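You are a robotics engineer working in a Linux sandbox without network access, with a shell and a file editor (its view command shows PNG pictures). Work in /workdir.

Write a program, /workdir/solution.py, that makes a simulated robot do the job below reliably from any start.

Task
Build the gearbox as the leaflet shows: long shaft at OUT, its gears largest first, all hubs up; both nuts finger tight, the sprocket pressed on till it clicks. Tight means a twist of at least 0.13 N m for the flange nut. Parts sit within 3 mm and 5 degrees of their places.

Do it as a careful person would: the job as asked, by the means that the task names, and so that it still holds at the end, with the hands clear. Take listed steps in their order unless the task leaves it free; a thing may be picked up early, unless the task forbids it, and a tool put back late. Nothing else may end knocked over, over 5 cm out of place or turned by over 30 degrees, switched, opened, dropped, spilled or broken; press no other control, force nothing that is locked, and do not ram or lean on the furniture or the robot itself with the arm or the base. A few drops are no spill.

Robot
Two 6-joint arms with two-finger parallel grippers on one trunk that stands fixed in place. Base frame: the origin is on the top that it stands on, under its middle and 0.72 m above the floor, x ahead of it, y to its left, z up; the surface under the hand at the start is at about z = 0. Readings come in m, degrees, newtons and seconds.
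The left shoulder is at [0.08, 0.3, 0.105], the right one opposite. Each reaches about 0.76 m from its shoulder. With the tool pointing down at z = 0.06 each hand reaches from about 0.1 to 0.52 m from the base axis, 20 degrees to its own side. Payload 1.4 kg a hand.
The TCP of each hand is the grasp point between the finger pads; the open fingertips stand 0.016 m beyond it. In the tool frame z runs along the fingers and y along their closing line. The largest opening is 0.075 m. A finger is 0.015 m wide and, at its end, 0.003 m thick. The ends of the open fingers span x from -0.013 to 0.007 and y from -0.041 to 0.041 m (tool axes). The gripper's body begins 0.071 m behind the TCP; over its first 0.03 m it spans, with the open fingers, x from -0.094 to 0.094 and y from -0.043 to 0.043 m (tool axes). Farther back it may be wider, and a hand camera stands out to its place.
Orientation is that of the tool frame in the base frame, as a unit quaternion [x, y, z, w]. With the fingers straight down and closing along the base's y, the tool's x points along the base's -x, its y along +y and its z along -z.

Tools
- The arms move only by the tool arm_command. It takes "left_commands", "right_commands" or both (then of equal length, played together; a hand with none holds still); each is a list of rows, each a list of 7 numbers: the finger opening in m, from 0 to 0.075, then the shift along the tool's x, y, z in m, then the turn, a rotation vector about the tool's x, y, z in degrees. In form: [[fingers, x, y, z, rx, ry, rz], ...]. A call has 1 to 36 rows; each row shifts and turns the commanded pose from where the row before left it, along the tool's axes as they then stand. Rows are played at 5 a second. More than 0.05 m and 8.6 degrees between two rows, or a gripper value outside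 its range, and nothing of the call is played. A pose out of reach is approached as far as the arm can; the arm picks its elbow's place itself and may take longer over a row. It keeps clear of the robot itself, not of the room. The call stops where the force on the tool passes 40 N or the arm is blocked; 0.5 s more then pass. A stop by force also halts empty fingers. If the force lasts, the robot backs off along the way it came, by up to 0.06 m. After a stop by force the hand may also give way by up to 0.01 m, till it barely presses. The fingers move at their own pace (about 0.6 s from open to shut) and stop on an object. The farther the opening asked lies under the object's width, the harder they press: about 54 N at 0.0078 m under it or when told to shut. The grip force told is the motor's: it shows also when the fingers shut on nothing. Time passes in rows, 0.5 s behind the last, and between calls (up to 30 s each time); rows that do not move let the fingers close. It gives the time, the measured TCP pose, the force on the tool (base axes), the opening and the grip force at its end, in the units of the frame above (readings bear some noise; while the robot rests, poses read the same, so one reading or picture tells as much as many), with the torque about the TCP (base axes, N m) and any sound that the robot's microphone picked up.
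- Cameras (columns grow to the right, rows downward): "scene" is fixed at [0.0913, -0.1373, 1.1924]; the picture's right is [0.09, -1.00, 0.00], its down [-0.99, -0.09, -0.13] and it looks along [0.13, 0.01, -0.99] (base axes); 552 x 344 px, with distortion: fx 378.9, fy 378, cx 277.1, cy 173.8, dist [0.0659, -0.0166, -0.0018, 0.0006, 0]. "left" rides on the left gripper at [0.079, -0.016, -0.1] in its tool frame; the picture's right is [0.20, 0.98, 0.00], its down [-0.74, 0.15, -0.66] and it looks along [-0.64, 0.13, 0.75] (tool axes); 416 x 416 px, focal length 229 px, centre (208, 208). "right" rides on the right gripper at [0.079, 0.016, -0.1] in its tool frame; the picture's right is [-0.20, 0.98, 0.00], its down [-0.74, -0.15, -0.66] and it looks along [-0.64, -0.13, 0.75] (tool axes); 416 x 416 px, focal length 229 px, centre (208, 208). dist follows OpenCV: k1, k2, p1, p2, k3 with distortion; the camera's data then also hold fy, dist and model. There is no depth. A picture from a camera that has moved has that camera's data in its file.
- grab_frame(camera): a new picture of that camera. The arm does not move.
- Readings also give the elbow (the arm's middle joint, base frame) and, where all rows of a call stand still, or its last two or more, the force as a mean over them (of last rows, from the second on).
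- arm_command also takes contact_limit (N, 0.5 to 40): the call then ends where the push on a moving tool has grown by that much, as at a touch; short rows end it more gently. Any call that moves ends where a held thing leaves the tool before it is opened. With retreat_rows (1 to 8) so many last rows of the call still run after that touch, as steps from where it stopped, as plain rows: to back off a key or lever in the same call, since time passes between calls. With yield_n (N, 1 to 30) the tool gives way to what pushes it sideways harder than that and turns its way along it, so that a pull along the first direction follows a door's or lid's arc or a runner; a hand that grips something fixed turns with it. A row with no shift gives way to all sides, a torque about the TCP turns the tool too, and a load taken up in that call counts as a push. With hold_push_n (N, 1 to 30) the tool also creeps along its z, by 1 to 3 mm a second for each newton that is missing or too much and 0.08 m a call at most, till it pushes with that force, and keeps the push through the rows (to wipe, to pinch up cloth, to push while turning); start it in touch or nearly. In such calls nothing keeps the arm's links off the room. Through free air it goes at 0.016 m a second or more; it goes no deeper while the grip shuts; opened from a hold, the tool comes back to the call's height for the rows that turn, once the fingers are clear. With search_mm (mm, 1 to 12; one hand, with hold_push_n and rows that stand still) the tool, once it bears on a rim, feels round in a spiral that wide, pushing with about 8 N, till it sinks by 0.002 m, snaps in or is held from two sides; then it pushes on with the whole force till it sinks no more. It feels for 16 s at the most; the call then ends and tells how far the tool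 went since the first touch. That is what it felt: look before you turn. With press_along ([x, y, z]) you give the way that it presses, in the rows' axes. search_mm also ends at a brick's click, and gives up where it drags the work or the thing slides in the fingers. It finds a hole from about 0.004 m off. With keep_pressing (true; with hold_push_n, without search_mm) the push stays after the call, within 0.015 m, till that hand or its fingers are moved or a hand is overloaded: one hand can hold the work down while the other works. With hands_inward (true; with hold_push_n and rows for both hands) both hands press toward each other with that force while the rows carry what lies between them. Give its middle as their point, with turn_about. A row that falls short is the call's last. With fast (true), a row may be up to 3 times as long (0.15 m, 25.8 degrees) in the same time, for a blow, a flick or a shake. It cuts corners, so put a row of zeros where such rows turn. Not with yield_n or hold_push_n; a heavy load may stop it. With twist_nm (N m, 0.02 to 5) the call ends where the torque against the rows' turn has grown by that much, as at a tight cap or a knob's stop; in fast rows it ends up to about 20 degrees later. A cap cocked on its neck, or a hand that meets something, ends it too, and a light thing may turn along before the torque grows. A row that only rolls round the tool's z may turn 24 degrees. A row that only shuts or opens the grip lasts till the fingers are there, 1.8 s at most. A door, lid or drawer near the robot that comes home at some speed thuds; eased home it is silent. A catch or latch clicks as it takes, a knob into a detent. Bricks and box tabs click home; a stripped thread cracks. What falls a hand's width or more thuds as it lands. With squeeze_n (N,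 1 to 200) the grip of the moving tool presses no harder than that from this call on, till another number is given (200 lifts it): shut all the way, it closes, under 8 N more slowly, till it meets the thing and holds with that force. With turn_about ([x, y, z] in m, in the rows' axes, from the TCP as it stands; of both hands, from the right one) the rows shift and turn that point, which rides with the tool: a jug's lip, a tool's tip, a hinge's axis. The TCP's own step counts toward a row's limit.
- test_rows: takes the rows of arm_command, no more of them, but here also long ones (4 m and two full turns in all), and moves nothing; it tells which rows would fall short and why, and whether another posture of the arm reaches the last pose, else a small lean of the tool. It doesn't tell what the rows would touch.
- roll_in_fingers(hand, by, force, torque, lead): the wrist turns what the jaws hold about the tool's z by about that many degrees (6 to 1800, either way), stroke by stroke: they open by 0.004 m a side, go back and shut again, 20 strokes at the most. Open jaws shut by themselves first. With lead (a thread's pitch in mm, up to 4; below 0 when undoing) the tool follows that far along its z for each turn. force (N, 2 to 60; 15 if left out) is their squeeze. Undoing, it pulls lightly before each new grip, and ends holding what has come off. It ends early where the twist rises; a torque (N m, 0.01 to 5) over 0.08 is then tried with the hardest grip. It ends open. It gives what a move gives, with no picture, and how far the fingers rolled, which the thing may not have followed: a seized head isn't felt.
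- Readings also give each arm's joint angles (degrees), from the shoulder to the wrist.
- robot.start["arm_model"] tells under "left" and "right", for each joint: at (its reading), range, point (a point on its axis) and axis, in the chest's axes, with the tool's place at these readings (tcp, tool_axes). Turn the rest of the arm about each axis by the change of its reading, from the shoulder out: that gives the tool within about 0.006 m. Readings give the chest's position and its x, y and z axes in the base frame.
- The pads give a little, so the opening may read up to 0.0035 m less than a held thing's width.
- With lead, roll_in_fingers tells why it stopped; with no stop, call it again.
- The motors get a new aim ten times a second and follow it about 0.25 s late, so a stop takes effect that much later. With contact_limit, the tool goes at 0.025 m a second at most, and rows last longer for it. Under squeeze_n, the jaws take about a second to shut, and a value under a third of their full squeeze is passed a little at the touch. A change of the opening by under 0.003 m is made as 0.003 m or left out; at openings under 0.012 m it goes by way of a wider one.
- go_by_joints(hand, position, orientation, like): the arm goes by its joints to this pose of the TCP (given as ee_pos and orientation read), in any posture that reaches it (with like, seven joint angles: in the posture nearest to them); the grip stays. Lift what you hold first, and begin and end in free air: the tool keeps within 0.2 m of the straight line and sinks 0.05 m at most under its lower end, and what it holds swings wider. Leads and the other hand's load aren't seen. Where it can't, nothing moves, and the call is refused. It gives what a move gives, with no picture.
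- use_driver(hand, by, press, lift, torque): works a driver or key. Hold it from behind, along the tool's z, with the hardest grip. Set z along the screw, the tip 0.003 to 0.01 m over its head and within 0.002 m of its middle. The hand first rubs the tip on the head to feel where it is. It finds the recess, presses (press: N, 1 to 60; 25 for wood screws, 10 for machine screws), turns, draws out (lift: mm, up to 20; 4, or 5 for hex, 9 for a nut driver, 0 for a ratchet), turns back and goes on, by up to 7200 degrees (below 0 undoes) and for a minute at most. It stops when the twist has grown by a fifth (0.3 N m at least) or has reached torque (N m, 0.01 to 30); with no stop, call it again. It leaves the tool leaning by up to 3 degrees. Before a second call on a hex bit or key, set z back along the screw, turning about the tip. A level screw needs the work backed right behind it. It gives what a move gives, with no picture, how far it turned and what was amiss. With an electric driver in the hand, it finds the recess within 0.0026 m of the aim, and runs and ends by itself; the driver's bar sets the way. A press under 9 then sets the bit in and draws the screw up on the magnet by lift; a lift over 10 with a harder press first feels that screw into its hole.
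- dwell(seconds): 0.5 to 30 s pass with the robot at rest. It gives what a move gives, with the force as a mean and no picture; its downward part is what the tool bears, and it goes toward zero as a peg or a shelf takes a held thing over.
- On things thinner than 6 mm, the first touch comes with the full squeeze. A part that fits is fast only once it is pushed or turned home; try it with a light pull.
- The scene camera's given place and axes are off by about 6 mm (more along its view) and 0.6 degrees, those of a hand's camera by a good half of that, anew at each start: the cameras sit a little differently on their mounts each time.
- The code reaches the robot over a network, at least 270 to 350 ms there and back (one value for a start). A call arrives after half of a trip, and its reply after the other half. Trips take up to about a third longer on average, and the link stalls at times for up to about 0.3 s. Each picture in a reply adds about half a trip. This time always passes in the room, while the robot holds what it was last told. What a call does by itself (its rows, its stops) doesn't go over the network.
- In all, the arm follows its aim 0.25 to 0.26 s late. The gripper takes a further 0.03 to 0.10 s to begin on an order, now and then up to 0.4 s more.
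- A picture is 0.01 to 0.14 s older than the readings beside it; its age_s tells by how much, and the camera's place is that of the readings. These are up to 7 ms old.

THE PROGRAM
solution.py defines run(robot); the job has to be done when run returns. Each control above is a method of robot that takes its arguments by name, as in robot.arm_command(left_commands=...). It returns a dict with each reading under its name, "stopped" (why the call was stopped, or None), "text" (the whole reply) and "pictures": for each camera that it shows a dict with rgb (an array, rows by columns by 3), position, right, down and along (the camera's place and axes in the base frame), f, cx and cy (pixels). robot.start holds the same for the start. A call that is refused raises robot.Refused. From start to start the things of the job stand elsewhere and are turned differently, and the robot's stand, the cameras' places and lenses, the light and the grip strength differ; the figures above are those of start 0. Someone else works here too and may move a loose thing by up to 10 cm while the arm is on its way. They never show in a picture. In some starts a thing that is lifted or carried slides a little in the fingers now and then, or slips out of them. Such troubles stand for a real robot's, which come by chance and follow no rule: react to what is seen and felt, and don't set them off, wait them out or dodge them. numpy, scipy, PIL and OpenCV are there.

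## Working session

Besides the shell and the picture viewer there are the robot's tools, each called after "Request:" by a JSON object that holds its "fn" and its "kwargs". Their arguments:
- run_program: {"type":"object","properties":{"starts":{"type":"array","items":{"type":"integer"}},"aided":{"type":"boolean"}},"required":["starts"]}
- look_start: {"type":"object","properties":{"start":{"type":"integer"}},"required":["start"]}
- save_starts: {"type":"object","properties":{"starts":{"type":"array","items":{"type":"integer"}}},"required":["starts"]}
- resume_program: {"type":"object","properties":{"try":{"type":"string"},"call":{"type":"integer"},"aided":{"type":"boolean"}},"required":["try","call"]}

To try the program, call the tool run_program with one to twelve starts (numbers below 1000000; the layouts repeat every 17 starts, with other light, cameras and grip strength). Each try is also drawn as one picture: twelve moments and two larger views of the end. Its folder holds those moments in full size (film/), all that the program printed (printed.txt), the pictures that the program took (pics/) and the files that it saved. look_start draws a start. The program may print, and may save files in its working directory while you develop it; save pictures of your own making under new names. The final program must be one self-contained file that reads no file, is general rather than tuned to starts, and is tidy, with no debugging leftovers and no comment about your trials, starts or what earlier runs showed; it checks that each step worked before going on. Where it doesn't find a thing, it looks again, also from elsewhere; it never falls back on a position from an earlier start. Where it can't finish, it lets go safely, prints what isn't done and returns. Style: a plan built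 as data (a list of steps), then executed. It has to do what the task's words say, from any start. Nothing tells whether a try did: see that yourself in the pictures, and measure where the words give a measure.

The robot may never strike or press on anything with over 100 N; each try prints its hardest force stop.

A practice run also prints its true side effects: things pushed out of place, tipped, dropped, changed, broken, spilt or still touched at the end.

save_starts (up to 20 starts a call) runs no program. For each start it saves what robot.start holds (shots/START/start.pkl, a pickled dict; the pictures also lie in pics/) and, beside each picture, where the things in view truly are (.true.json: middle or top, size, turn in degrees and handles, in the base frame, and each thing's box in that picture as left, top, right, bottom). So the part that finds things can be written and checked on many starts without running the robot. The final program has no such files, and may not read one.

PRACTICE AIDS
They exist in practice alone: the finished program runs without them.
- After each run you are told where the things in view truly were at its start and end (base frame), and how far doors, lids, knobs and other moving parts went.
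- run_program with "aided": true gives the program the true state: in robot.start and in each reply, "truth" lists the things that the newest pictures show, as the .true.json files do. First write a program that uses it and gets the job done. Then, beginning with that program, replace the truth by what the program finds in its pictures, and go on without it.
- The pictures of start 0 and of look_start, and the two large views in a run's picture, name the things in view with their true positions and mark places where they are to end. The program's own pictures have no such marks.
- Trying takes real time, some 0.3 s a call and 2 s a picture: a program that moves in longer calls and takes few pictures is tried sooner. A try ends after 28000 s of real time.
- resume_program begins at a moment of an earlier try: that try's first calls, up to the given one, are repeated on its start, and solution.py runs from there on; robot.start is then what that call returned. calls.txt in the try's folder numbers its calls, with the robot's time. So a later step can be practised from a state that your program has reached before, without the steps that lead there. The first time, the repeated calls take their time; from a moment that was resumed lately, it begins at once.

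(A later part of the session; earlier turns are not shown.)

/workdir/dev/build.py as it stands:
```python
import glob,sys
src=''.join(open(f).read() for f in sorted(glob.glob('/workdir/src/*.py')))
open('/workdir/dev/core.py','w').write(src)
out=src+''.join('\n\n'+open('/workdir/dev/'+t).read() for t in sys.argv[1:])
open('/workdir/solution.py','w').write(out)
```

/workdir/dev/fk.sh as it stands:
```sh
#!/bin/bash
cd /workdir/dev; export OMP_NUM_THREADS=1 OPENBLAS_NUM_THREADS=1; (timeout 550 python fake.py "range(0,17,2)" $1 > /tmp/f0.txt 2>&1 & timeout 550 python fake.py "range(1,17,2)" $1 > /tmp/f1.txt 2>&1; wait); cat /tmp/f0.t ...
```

```bash
cd /workdir; cat src/i_assembly.py; cat dev/trace.py dev/common.py dev/x14.py
```

```text
# ------------------------------------------------------------------ assembly

IN, OUT = SEAT_Y, -SEAT_Y
SHAFT_FOOT, GEAR_FOOT, SPROCKET_FOOT, NUT_FOOT = 14, 31, 123.5, 121.5
SLIDE = sigmas_of(1.5, 1.5, 0.7, 1.0)
NUT_SWING = GRIPS["nut"].width + 12 * MM
THREAD_START, PITCH, STROKE, FINGER_TIGHT = 130, 1.5, 60 * DEG, 0.25


def tip_pose(point, yaw, tilt):
    """The tool's pose with the tips of the shut fingers on a point."""
    axes = tool_axes(yaw, tilt)
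    return frame(axes, point + (TIP_BEYOND * np.cos(tilt) + TIP_HALF * np.sin(tilt)) * Z - axes @ PINCH)


class Builder(Rescuer):
    """Fits the parts, with the arm that stands nearer to the housing."""

    grasp = None

    def place(self, y, z):
        return carry(self.housing.pose, np.array([0, y, z]) * MM)

    def height(self, thing):
        return (thing.position[2] - self.housing.position[2]) / MM

    def frontal(self, y, z, rise=0.02, sunk=0.0):
        """A berth between the posts, which the tool reaches from the front."""
        return Berth(self.place(y, z), rise, self.ahead + np.arange(-45, 46, 7.5) * DEG, CLOSE_FIT, sunk)

    # ----- moves that the steps share

    def take(self, part, berth):
        self.grasp = self.fetch(part, self.arm, berth)

    def held(self, y, z, turned=0.0):
        """The tool's pose that has the held part's foot at this place of the housing."""
        return self.holding(self.arm, self.place(y, z), self.grasp.yaw + turned)

    def over(self, y, z):
        return lambda rise: self.held(y, z + rise / MM)

    def over_shaft(self, shaft):
        return lambda rise: self.holding(self.arm, carry(shaft.pose, (shaft.shape.tall + 1.5 * MM) * Z) + rise * Z, self.grasp.yaw)

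    def shaft_at(self, y):
        return self.named("long shaft" if y == OUT else "short shaft")

    def check_hold(self, *others):
        """Looks how the part now sits in the fingers."""
        part = self.arm.held
        for doubt in (1, 3):
            self.belief.loosen(part.slot, doubt * GRIPS[part.kind].doubt(SLIDE))
            if self.look(self.arm, part, *others)[0]:
                return
        raise Trouble(f"the {part.kind} is not in the fingers as it was taken")

    def line_up(self, held_at, *others):
        """Brings the held part just over its hole or pin; held_at(rise) is the tool's pose that high over it."""
        for _ in range(3):
            self.arm.settle(held_at(5 * MM), 0.8 * MM, 3)
            if not self.look(self.arm, self.arm.held, *others)[0]:
                self.check_hold(*others)
            if length((self.arm.held.position - (held_at(0) @ self.arm.held.local)[:3, 3])[:2]) < 0.7 * MM:
                break

    def approach(self, held_at, *others, over=0.018):
        arm = self.arm
        self.travel(arm, arm.lifted(held_at(0), held_at(over)[2, 3]))
        self.check_hold(*others)
        self.line_up(held_at, *others)

    def push(self, poses, step=2 * MM):
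        """Aims through these poses, which the soft arm follows as far as it can; gives the held part's height."""
        self.arm.follow(poses, step, 2)
        return self.height(self.arm.held)

    def enter(self, held_at, *others, depth=2.5 * MM):
        """Starts the held part that deep into its hole or onto its pin, feeling round if it lands on the rim."""
        def entered(poses, step):
            self.push(poses, step)
            return self.arm.held.position[2] < (held_at(-depth) @ self.arm.held.local)[2, 3]

        for _ in range(3):
            low = held_at(-depth - 5.5 * MM)
            spirals = ([shifted(low, radius * MM * level(1.05 * turns)) for turns, radius in enumerate(np.linspace(*radii, 19))]
                       for radii in ((1, 4.5), (4.5, 7.5)))
            if entered([held_at(-depth - 4.5 * MM)], 2 * MM) or any(entered(spiral + [low], 0.01) for spiral in spirals):
                return
            self.arm.follow([held_at(9 * MM)])
            self.check_hold(*others)
            self.line_up(held_at, *others)
        raise Trouble(f"the {self.arm.held.kind} does not go in")

    def release(self, y, z, sigmas, rise=0.03):
        """Eases off, opens and draws back."""
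        arm = self.arm
        arm.follow([shifted(arm.pose, -MM * Z)])
        own = heading(arm.held.pose[:3, 0]) - self.ahead
        self.let_go(arm, self.housing, upright(np.array([0, y, z]) * MM, own), sigmas)
        arm.follow([arm.lifted(arm.pose, arm.pose[2, 3] + rise * share) for share in (0.5, 1)], 0.015)

    def lies_home(self, part, y, z, sigmas, within):
        """Looks whether the part lies level at its place, from a second side if need be."""
        home = upright(np.array([0, y, z]) * MM, heading(part.local[:3, 0]))
        for stop in (None, (0.07, 0), (0.04, 30), (0.04, -30)):
            if stop is None or self.stand_before(self.arm, *stop):
                part.put(self.housing, home, sigmas)
                if self.look(self.arm, part)[0] and self.height(part) > z - 6:
                    break
        else:
            part.known = False
            raise Trouble(f"the {part.kind} is not at its place")
        if self.height(part) > z + within or lean_of(part.local) > 3.5 * DEG:
            return False
        part.put(self.housing, upright(home[:3, 3], heading(part.local[:3, 0])), sigmas_of(0.5, 2, 0.3, 0.3))
        return True

    def reach_in(self, pose):
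        """Goes to a pose in the gearbox: straight from nearby, else from above."""
        if length((self.arm.pose - pose)[:2, 3]) > 0.035:
            self.travel(self.arm, self.arm.lifted(pose, pose[2, 3] + 0.02))
        self.arm.settle(pose, 1.2 * MM, 4)

    def grip_again(self, part, y):
        self.arm.opening = GRIPS[part.kind].width + CLOSE_FIT
        self.reach_in(grasp_pose(part.kind, self.place(y, self.height(part)), self.grasp.yaw, self.grasp.tilt))
        self.close_on(self.arm, part)

    def press(self, point, depth):
        """Presses on a point with the tips of the shut fingers."""
        arm, pose = self.arm, tip_pose(point, self.grasp.yaw, self.grasp.tilt)
        arm.opening = 0.0
        self.reach_in(shifted(pose, 0.008 * Z))
        arm.follow([shifted(pose, -depth * Z)], 3 * MM, 2)
        arm.follow([arm.lifted(pose, pose[2, 3] + rise) for rise in (0.012, 0.03)], 0.015)
        arm.set_opening(0.045)

    # ----- the steps: each part is first fitted, then checked and brought fully home

    def fit_bearing(self, bearing, y, z):
        self.take(bearing, self.frontal(y, 21, sunk=0.008))
        self.approach(self.over(y, SEAT_TOP))
        self.enter(self.over(y, SEAT_TOP), depth=1.5 * MM)
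        self.push([self.held(y, SEAT_TOP - 11)])
        self.release(y, z, sigmas_of(5, 0, 0.4, 2))

    def level_bearing(self, bearing, y, z):
        for _ in range(6):
            if self.lies_home(bearing, y, z, sigmas_of(5, 0, 0.4, 2), 1.7):
                return
            self.press(self.place(y, z + BEARING_TALL + 2) + 13.5 * MM * level(heading(-bearing.pose[:3, 2])), 10 * MM)
        raise Trouble("the bearing does not lie flat in its seat")

    def fit_shaft(self, shaft, y, z):
        self.take(shaft, self.frontal(y, z))
        self.arm.follow([shifted(self.arm.pose, max(0.028 - shaft.position[2], 0) * Z)], 4 * MM)
        self.approach(self.over(y, SEAT_FLOOR + BEARING_TALL))
        self.enter(self.over(y, SEAT_FLOOR + BEARING_TALL))
        for sway in (0, 1, 2):
            home = self.held(y, z - 5.5)
            rocking = [twisted(home, np.r_[sway * DEG * level(angle), 0, 0, 0]) for angle in range(7 * bool(sway))]
            if self.push(rocking + [home]) < z + 3:
                return self.release(y, z, sigmas_of(0.5, 0, 0.3, 0.3), 0.07)
        raise Trouble(f"the {shaft.kind} does not go down into its bearing")

    def check_shaft(self, shaft, y, z):
        for _ in range(3):
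            if self.lies_home(shaft, y, z, sigmas_of(1, 0, 0.4, 2), 2.5):
                return
            self.press(carry(shaft.pose, shaft.shape.tall * Z), 12 * MM)
        raise Trouble(f"the {shaft.kind} does not stand fully down in its bearing")

    def gear_berth(self, y, z):
        """The gear at IN comes first and may slide down the last bit; its partner at OUT is led into mesh."""
        low = z + 6 if y == OUT else max(z + 6, 72)
        return self.frontal(y, low, self.shaft_at(y).shape.tall + (SHAFT_FOOT + 8 - low) * MM)

    def fit_gear(self, gear, y, z):
        shaft = self.shaft_at(y)
        self.take(gear, self.gear_berth(y, z))
        self.belief.loosen(shaft.slot, sigmas_of(0.3, 0, 0, 0))
        self.approach(self.over_shaft(shaft), shaft, over=0.03)
        self.enter(self.over_shaft(shaft), shaft)
        self.lower_gear(gear, y, z)

    def lower_gear(self, gear, y, z):
        """Pushes the gear down and lets go; where tooth meets tooth, lifts it and turns it by part of a tooth."""
        hull, solids = hull_balls(self.arm.side, GRIPS[gear.kind].width + CLOSE_FIT), self.solids(gear)
        low, tooth, last = self.gear_berth(y, z).foot[2] / MM, 2 * np.pi / gear.shape.teeth, 0
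        while low > z + 7 and self.clearance(self.arm, self.held(y, low - 6), hull, solids) > 2 * MM:
            low -= 2
        self.arm.follow([self.held(y, low + 10)], 0.01, 0)
        for turned in np.array([0, 1 / 3, -1 / 3, 1 / 6, -1 / 6]) * tooth:
            lifting = [self.held(y, low + 9, last), self.held(y, low + 9, turned)] if turned else []
            if self.push(lifting + [self.held(y, low - 6, turned)], 4 * MM) < low + 0.5:
                break
            last = turned
        self.release(y, z, sigmas_of(2, 0, 0.6, 4))

    def mesh_gear(self, gear, y, z):
        for _ in range(3):
            if self.lies_home(gear, y, z, sigmas_of(2, 0, 0.6, 4), 3.5):
                return
            self.grip_again(gear, y)
            self.lower_gear(gear, y, z)
        raise Trouble(f"the {gear.kind} does not come down to its place")

    def fit_bridge(self, bridge, y, z):
        arm, mouth = self.arm, SHAFT_FOOT + self.shaft_at(OUT).shape.tall / MM + 1.5
        self.take(bridge, Berth(self.place(y, z), 0.012, self.ahead + np.array([-90, 90]) * DEG, CLOSE_FIT, tilts=(0, 32 * DEG)))
        half_turns = round((heading(bridge.pose[:3, 0]) - yaw_of(arm.pose) + self.grasp.yaw - self.ahead) / np.pi)

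        def held_at(rise):
            """Lengthwise over the studs, rolled about its length as far as the wrist needs up there."""
            along = level(self.ahead + np.pi / 2)
            goal = upright(self.place(y, mouth) + rise * Z, self.ahead + np.pi * half_turns)
            poses = [twisted(goal, np.r_[-along * roll, 0, 0, 0]) @ inverse(bridge.local) for roll in np.arange(0, 20, 0.5) * DEG]
            return next((pose for pose in poses if arm.slack(pose) > 1.5 * DEG), poses[-1])

        self.approach(held_at, over=0.016)
        self.enter(held_at)
        for sway in (0, 1, 2):
            home = held_at((z - mouth - 5) * MM)
            rocking = [shifted(home, sway * MM * level(angle)) for angle in range(7 * bool(sway))]
            if self.push([held_at(-depth * MM) for depth in (12, 18, 24) if not sway] + rocking + [home], 3 * MM) < z + 2:
                break
        self.release(y, z, sigmas_of(1, 0.5, 0.6, 3), 0.02)

    def level_bridge(self, bridge, y, z):
        for _ in range(4):
            if self.lies_home(bridge, y, z, sigmas_of(1, 0.5, 0.6, 3), 2.5):
                return
            high = max((carry(bridge.pose, [0, end * 0.057, bridge.shape.tall]) for end in (1, -1)), key=lambda point: point[2])
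            self.press(high, 12 * MM)
        raise Trouble("the bridge does not lie on the posts")

    def fit_nut(self, nut, y, z):
        """Sets the nut on its stud and gives it a first turn."""
        outward = heading(self.place(y, z) - self.arm.foot)
        self.take(nut, Berth(self.place(y, z + 4), 0.02, np.array([outward]), CLOSE_FIT, tilts=(12 * DEG, 28 * DEG)))
        self.approach(self.over(y, STUD_TOP))
        self.enter(self.over(y, STUD_TOP), depth=5 * MM)
        self.push([self.held(y, THREAD_START - 3, -turned) for turned in np.linspace(0, STROKE, 9)], 0.04)
        self.check_hold()
        if self.height(nut) > THREAD_START + 1.5:
            raise Trouble("the nut does not go onto its thread")
        own = heading(nut.pose[:3, 0]) - self.ahead
        self.let_go(self.arm, self.housing, upright(np.array([0, y, THREAD_START - 0.5]) * MM, own), sigmas_of(1, 3, 0.5, 1), NUT_SWING)

    def stroke(self, nut, y, height):
        """Swings back, grips and turns; tells whether it had the nut, how far it turned and whether the twist ended it."""
        arm, middle = self.arm, self.grasp.yaw

        def arc(first, last, sink):
            yaws = np.linspace(first, last, 2 + int(abs(last - first) / (8 * DEG)))[1:]
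            return [grasp_pose("nut", self.place(y, height - sink), yaw, self.grasp.tilt) for yaw in yaws]

        first = middle + STROKE + wrap(heading(nut.pose[:3, 0]) + np.pi / 2 - middle + 15 * DEG, 60 * DEG) - 15 * DEG
        rows = arm.rows(arc(middle + wrap(yaw_of(arm.pose) - middle), first, 0), 0.04) + arm.still()
        arm.opening = 0.0
        arm.play(rows + arm.still())
        gripped, before = abs(arm.width - GRIPS["nut"].width + MM) < 2 * MM, yaw_of(arm.pose)
        stop = arm.play(arm.rows(arc(first, middle - STROKE, 1), 0.04) + arm.still(), twist_nm=FINGER_TIGHT)
        turned = wrap(before - yaw_of(arm.pose))
        arm.opening = NUT_SWING
        arm.play(arm.still())
        height = max(height - PITCH * turned / (2 * np.pi), NUT_FOOT - 1)
        nut.put(self.housing, upright(np.array([0, y, height]) * MM, before - turned + np.pi / 2 - self.ahead),
                sigmas_of(1, 4 if gripped else 30, 0.5, 1))
        return gripped, turned, bool(stop)

    def tighten_nut(self, nut, y, z):
        """Turns the nut on, stroke by stroke, until two strokes running end early at the twist of finger tight."""
        arm, tight, missed = self.arm, 0, 0
        if length((arm.pose - nut.pose)[:2, 3]) > 0.02 or arm.pose[2, 3] > nut.position[2] + 0.035:
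            arm.opening = NUT_SWING
            self.reach_in(grasp_pose("nut", nut.position, self.grasp.yaw, self.grasp.tilt))
        for count in range(45):
            gripped, turned, stopped = self.stroke(nut, y, self.height(nut))
            if stopped or not gripped or count % 4 == 0:
                missed = 0 if self.look(arm, nut)[0] or gripped else missed + 1
            if missed == 2:
                nut.known = False
                raise Trouble("the nut is not on its stud")
            tight = tight + 1 if stopped and gripped and self.height(nut) < z + 2 and (not tight or turned < 30 * DEG) else 0
            if tight == 2:
                return arm.follow([arm.lifted(arm.pose, arm.pose[2, 3] + 0.03)], 0.015)
        raise Trouble("the nut does not come tight")

    def fit_sprocket(self, sprocket, y, z):
        shaft, outward = self.shaft_at(y), heading(self.place(y, z) - self.arm.foot)
        self.take(sprocket, Berth(self.place(y, z), 0.03, outward + np.arange(-30, 31, 15) * DEG, CLOSE_FIT))
        self.approach(self.over_shaft(shaft))
        self.arm.heard.clear()
        self.enter(self.over_shaft(shaft), depth=5 * MM)
        self.press_sprocket(y, z)

    def press_sprocket(self, y, z):
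        """Presses the held sprocket straight down, ever harder, until it clicks; then lets go."""
        arm = self.arm
        self.push([self.held(y, z - 4)], 3 * MM)
        seated = self.held(y, self.height(arm.held))
        for force in range(8, 46, 4):
            if arm.heard or arm.force[2] > 36 or arm.play(arm.rows([arm.linkage.pushing(seated, -force * Z)], 3 * MM) + arm.still(2)):
                break
        arm.follow([seated], 6 * MM)
        self.release(y, z, sigmas_of(1, 3, 0.5, 2))

    def click_sprocket(self, sprocket, y, z):
        for _ in range(3):
            if self.lies_home(sprocket, y, z, sigmas_of(1, 3, 0.5, 2), 4) and self.arm.heard:
                return
            self.grip_again(sprocket, y)
            self.press_sprocket(y, z)
        raise Trouble("the sprocket does not click")
# ---------------- dev trace
_log = open('log.txt', 'a', buffering=1)
def log(*a): print(*a, file=_log)
def rel(room, th): return tw(twist_between(np.eye(4), inverse(room.housing.pose) @ th.pose))
def tr(room, th):
    c = [t for t in room.robot.truth or [] if kind_of(t['name']) == th.kind]
    t = min(c, key=lambda t: length(np.array(t['centre']) - th.position), default=None)
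    return t and f"true {mm(t['centre'][:2])} z{mm(t['foot_top_z'])} tilt {t['tilt']} yaw {t['yaw']}" or ''
def traced(cls, name, show):
    fn = getattr(cls, name)
    def wrap_(s, *a, **k):
        try: r = fn(s, *a, **k)
        except Trouble as e:
            if not getattr(e, 'logged', 0): log('   !!', s.robot.n, name, e); e.logged = 1
            raise
        log(f'  {s.robot.n} {name}', show(s, r, *a)); return r
    setattr(cls, name, wrap_)
def sounds(arm): return {k[:40]: str(v)[:90] for k, v in arm.reply.items() if k not in ('t', 'stopped', 'text', 'pictures', 'truth', 'stops so far', 'arm_model') and k.split('_')[0] not in SIDES and 'chest' not in k and 'joints allow' not in k} or ''
traced(Room, 'look', lambda s, r, arm, *th: f"{arm.side[0]}{len(SHOTS)} {r} " + (f"{th[0].kind} {rel(s, th[0])} at {mm(th[0].position)} {tr(s, th[0])}" if th else ''))
traced(Handler, 'close_on', lambda s, r, arm, th: f"{arm.side} {th.kind} w {mm(arm.width)} tilt {np.arccos(min(1, -arm.pose[2, 2])) / DEG:.0f} yaw {yaw_of(arm.pose) / DEG:.0f} at {mm(th.position)}")
traced(Handler, "put_down", lambda s, r, arm, place, pitch=0, *a: f"{mm(place[:3, 3])} yaw {heading(place[:3, 0]) / DEG:.0f} pitch {pitch / DEG:.0f} tilt {np.arccos(min(1, -arm.pose[2, 2])) / DEG:.0f}")
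traced(Rescuer, "pick_fallen", lambda s, r, th: f"{r.side} {th.kind} w {mm(r.width)} lean {lean_of(th.pose) / DEG:.0f} alpha {tilt_against(th.local) / DEG:.0f} at {mm(th.shape.middle(th.pose))} {tr(s, th)}")
traced(Scout, "inspect", lambda s, r, th, p: f"{th.kind} at {mm(p)} -> {th.known} fallen {th.fallen} lean {lean_of(th.pose) / DEG:.0f} {mm(th.shape.middle(th.pose))} {tr(s, th)}")
traced(Builder, 'push', lambda s, r, poses, *a: f"aim {mm((poses[-1] @ s.arm.held.local)[2, 3])} got {rel(s, s.arm.held)} F {s.arm.force}")
traced(Builder, 'press', lambda s, r, p, *a: f"{mm(p - s.housing.position)}")
traced(Builder, 'lies_home', lambda s, r, *a: r)
traced(Builder, 'stroke', lambda s, r, nut, y, h: f"{r[0]} turned {r[1] / DEG:.0f} stop {r[2]} h {h:.1f} T {s.arm.reply[s.arm.side + '_torque']}")
traced(Scout, 'adopt', lambda s, r, arm, th, pose: f"{th.kind} {s.seen.get(th)} {mm(pose[:2, 3])}")
traced(Handler, 'slide_attitude', lambda s, r, arm, th, end: r and f"{mm(th.position)} -> {mm(end)} {(np.array(r) / [DEG, DEG, DEG, MM]).round()}")
_push = Linkage.pushing
_play = Arm.play
def play2(s, rows, **o):
    r = _play(s, rows, **o)
    if rows and (sounds(s) or r and 'twist' not in r or s.held and s.held.kind == 'sprocket' and s.force[2] > 5): log('   ~~', s.robot.n, sounds(s), str(r)[:70], mm(s.pose[:3, 3]), s.force, s.held and tw(twist_between(np.eye(4), s.held.pose))[:2])
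    return r
Arm.play = play2
_carry, _run, _init = Job.carry_out, run, Job.__init__
def carry2(s, step):
    save(s, str(len(s.fitted))); log('==', step, s.arm.reply['t'], 'call', s.robot.n); _carry(s, step)
Job.carry_out = carry2
_print = print
def print(*a, **k):
    if 'file' not in k: _print('PRINT', *a, file=_log); a = [str(x)[:150] for x in a]
    _print(*a, **k)
def run(robot):
    try: _run(Tap(robot))
    finally: pickle.dump(SHOTS, open('shots.pkl', 'wb'))
# ---------------- dev helpers
import pickle, os, sys, time
np.set_printoptions(precision=2, suppress=True, linewidth=170)
KIND = {'ball bearing': 'bearing', 'short input shaft': 'short shaft', 'long output shaft': 'long shaft', 'bearing bridge': 'bridge', 'flange nut': 'nut', 'drive sprocket': 'sprocket'}
def kind_of(n): return KIND.get(n, n.replace('-hubbed', ''))
class Tap:
    """counts calls and logs replies"""
    def __init__(s, robot, n=0):
        s.r = robot; s.start = robot.start; s.Refused = robot.Refused; s.n = n; s.truth = robot.start.get('truth'); s.f = open('replies.txt', 'a')
    def __getattr__(s, k):
        if k.startswith('__'): raise AttributeError(k)
        def call(**a):
            rep = getattr(s.r, k)(**a); s.n += 1
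            if 'truth' in rep: s.truth = rep['truth']
            opts = {x: (y if 'commands' not in x else len(y)) for x, y in a.items()}
            s.f.write(f"{s.n} {k} {opts} " + str({x: y for x, y in rep.items() if x not in ('text', 'pictures', 'truth', 'chest position', 'chest axes') and 'elbow' not in x and (x.split('_')[0] not in SIDES or any(x.split('_')[0] in str(z) for z in (*a, *[v for v in a.values() if isinstance(v, str)])))}) + '\n'); s.f.flush()
            return rep
        return call
    def __getstate__(s): return {'n': s.n}
    def __setstate__(s, d): s.__dict__.update(d)
def by_truth(room, truth):
    T = {}
    for t in truth: T.setdefault(kind_of(t['name']), []).append(t)
    a, b = (np.array(T[k][0]['centre']) * [1, 1, 0] for k in ('long shaft', 'short shaft'))
    yaw = round((heading(b - a) / DEG - 90) / 45) * 45 * DEG
    room.rack.put(None, upright((a + b) / 2, yaw), sigmas_of(.05, 1, 2, .2))
    h = (a + b) / 2 - turn(yaw * Z) @ [.115, .2, 0]
    room.housing.put(None, upright(h, yaw), sigmas_of(.02, .5, 2, .1))
    room.leaflet.put(None, upright(h + .185 * level(yaw), yaw), sigmas_of(.1, 5, 30, 1))
    for th in room.things[3:]:
        t = T[th.kind].pop()
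        th.put(None, upright([*t['centre'][:2], t['foot_top_z'][0]], (t['yaw'] - (90 if th.kind == 'bridge' else 0)) * DEG), sigmas_of(.3, 30 if th.kind in ('nut', 'sprocket') else 2 if th.kind == 'bridge' else 0, 2, .3))
SHOTS = []
_pic, _sight = Room.picture, Room.sight
def pic2(s, arm):
    v = _pic(s, arm); SHOTS.append(dict(n=s.robot.n, side=arm.side, seen=[])); return v
def sight2(s, arm, view, thing, *a):
    r = _sight(s, arm, view, thing, *a)
    SHOTS[-1]['seen'].append((s.things.index(thing), r))
    SHOTS[-1].update(cam=arm.camera.pose, tool=arm.pose, told=arm.told, width=arm.width, errors=arm.errors.copy(), held=arm.held and s.things.index(arm.held),
                     poses=[t.pose if t.known else None for t in s.things], truth=s.robot.truth)
    return r
Room.picture, Room.sight = pic2, sight2
def save(job, tag):
    class P(pickle.Pickler):
        def persistent_id(s, o):
            if isinstance(o, Shape): return ('shape', next(k for k, v in SHAPES.items() if v is o))
            if isinstance(o, Tap): return ('robot', '')
            if isinstance(o, type) and o.__name__ in globals() and globals()[o.__name__] is o and o.__module__ == Room.__module__: return ('class', o.__name__)
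    P(open(f'state_{job.robot.n}_{tag}.pkl', 'wb')).dump(job)
    pickle.dump(SHOTS, open('shots.pkl', 'wb'))
def load(robot, path):
    tap = Tap(robot, int(os.path.basename(path).split('_')[1]))
    class U(pickle.Unpickler):
        def persistent_load(s, p): return SHAPES[p[1]] if p[0] == 'shape' else tap if p[0] == 'robot' else globals()[p[1]]
    return U(open(path, 'rb')).load()
def mm(v): return (np.asarray(v) * 1e3).round(1)
def tw(t): return np.r_[t[:3] / DEG, t[3:] / MM].round(1)
# ---- injected drops during the real plan
RNG = None; DONE = set(); STOP_AFTER = 16
_take = Builder.take
def modes(job):
    global RNG, MODES
    if RNG is None:
        RNG = np.random.default_rng(int(job.robot.start['left_ee_pos'][0] * 1e5))
        MODES = {k: RNG.choice(['edge', 'flip', 'in']) for k in RNG.choice([0, 1, 4, 5, 6, 7, 8, 9, 10, 11, 13, 14, 15], 4, replace=False)}
        MODES[2] = 'plain'; MODES[3] = RNG.choice(['plain', 'plain', 'in'])
    return MODES
def take2(job, part, berth):
    _take(job, part, berth); k = len(job.fitted); mode = modes(job).get(k); arm = job.arm; rng = RNG
    if not mode or k in DONE: return
    DONE.add(k); spot = part.position * [1, 1, 0]; goal = None
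    if mode == 'plain': goal = arm.lifted(arm.pose, arm.pose[2, 3] + .07); goal = twisted(goal, np.r_[rng.normal(0, 4, 2) * DEG, 0, rng.normal(0, .006, 2), 0])
    elif mode == 'in':
        spot = job.place(rng.uniform(-40, 40), 0) + rng.uniform(-.045, .03) * level(job.ahead); goal = arm.lifted(frame(tool_axes(job.ahead, .2), spot), .17 + .04 * ('shaft' in part.kind))
    else:
        want = job.grasp.tilt - (rng.uniform(85, 95) if mode == 'edge' else rng.uniform(115, 130)) * DEG
        for s, h, dy in itertools.product([spot] + job.free_spots(part, [arm]), (.035, .05, .07, .09, .11), (90, -90, 70, -70)):
            p = frame(tool_axes(heading(s - arm.foot) + dy * DEG, want), s + h * Z)
            if arm.slack(p) > 3 * DEG and job.clearance(arm, p, job.hull(arm), job.solids(part)) > .006 and job.column(arm, p, .19): goal, spot = p, s; break
    if goal is None: goal = arm.lifted(arm.pose, .1)
    if mode == 'plain': arm.follow(job.column(arm, arm.pose, goal[2, 3])[1:] + [goal])
    else: job.travel(arm, goal)
    arm.set_opening(OPEN); arm.play(arm.still(4)); arm.set_opening(0); job.robot.grab_frame(camera='scene')
    log('DROP', part.kind, mode, mm(spot), tr(job, part))
    raise Trouble('injected drop')
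Builder.take = take2
```

```bash
cd /workdir; python dev/build.py common.py trace.py; cat dev/sum.py; cd dev; ./fk.sh 1 | cut -c1-220
```

```text
"""sum.py RUN : one block a start"""
import sys,glob,re,os
for d in sorted(glob.glob('/workdir/runs/%s_*'%sys.argv[1]),key=lambda d:int(d.split('start')[1])):
    if not os.path.exists(d+'/log.txt'): print(d,'no log'); continue
    L=open(d+'/log.txt').read().split('\n'); st=[l for l in L if l.startswith('==')]; n=int(d.split('start')[1])
    print('#',os.path.basename(d),'L%d'%(n%17),'steps',len(st),'survey',st and st[0].split()[-3],'last',st and ' '.join(st[-1].split()[-3:]))
    cur='';seen=0
    for l in L:
        if l.startswith('=='): cur=l[3:].split(' on the')[0][:18]
        if l.startswith('   !!') or l.startswith('   ~~') and ('heard' in l or 'None' not in l) or l.startswith('PRINT') and ('Not done' in l or 'built' in l):
            seen+=1
            if seen<=int((sys.argv+[9])[2]) or l.startswith('PRINT'): print('  ',cur,'|',re.sub(r'\s+',' ',l)[:150])
0 100 t=508 cpu=34 r0 l-25+r0 r-30 r-25 r-5 r-25 r-20 r-10 r-5 r-10 r-5 r-10 r0(11) r-15 r-20 r-20
2 102 t=570 cpu=65 l0 <l [653. 410.]>[595. 465.] [-12.  32. -90.   0.]>+l-30 l-10 l-15 l-10 l-30 l-10 l-15 l6(-5)+l-10 r0+l-15 l-10 l-20 l-10 l-15 r-5+l-15 l-25
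4 104 t=520 cpu=44 l0(17) l0 l0 l-10 l-10(14) l-35 l-10 l-15(15) l-10 l-20 l-10 l-10 l-5 l-15 l-25 r0+l-15
6 106 t=574 cpu=84 l-40 <l [676. 404.]>[619. 460.] [-24.  36. -90.   0.]>+l-30+l0 l0 l-10 l30(-7)+l-10 l-25 l-10 l-15 l-10 r0+l-15 l-10 l-15 l-5 l-15 l-15 l-15
8 108 t=519 cpu=35 l-5 l-5 l-10 l-15 l-10 l-25 l-10 l-15(14) l-10 l-15 l-10 l0+l-15 l-15 l-15 l-25 r-15+l-15
10 110 t=611 cpu=32 l0 l-35+l0 l0 l-10 l-10 l-25 l-10 l-15 l-10 r-5+l-15 l-10 l-25 l-5 l-15 r-30+l-15 r0+l-15
12 112 t=575 cpu=53 l0 l0 l0 l-5 l0(9) l-35(17) r0+l-5 l-25(10) l-5(15) r0+l-10 l-5 l-20 l0(11) l-25 l-15 r0+l-10
14 114 t=474 cpu=66 l-5 l-35 l-25 l-20 l-5 l-45 l-10 l-10 l-5 l-10(15) l-5 l-10 l0 l-20(10) l-15(19) l-10
16 116 t=536 cpu=34 l-40+r0 l0+r0 r-25 r-20 r-10 r-25 r-10 r-10 r-5 r-15 r-5 r-10 r0 r-15 r-15 r-10
1 101 t=547 cpu=43 r-5 l-5+r0 r-30 r-25 r-5 r-25 r-10 r-10 r-10 r-10 r-5 r-10 r0 r6+r-15 r-20+r-15 r-10
3 103 t=510 cpu=19 l0 l0 l0 l-5 l-10 l-35(10) l-10 l-15 l-10(18) l-25 l-10 l-15 l-5 l-25 l-25(5) r0+l-15
5 105 t=557 cpu=59 l-40+l-5 l-30+l0 l0 l-10 l-10(17) l-35(19) l-10 l-15 l-10 l-30 l-10 l-30 l-30 l-15 l-20 r0+l-15
7 107 t=553 cpu=79 l-20+r0 l0+r0 r-25 r-20 r-10 r-25 r-10 r-10 r-10 r-15 r-10 r-25 r0 r30(-8)+r-15 r-20 r-15
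9 109 t=558 cpu=55 l-40+l0 <l [823. 235.]>[672. 366.] [-24.  64.  90.   0.]>+l-40 l-40 l-30 l-15 l-25(8) l-15 l-15 l-15 l-20 l-15 l-15 l-25 l-15 l-15 r0+l-15
11 111 t=591 cpu=28 l0 l0 l0 l-5 l-10 l-35(14) l-10 l-15 l0(0)+l-10 r0+l-15 l-10 l-15 l-20 l-15 r0+l-15 r-35+l-15
13 113 t=513 cpu=48 r0 l-30+r0 r0 r-5 r0(18) r-25 r-5 r-10 r-5(18) r-35 r-5 r-15 r0 r-15 r-30+r-15 r-10
15 115 t=549 cpu=57 l0 l0 l0 l-5 l0 l-40(3) l0 l-10 l0 l-10 l-5 l-20 l0 l-15 r0+l-15 r0+l-10
```

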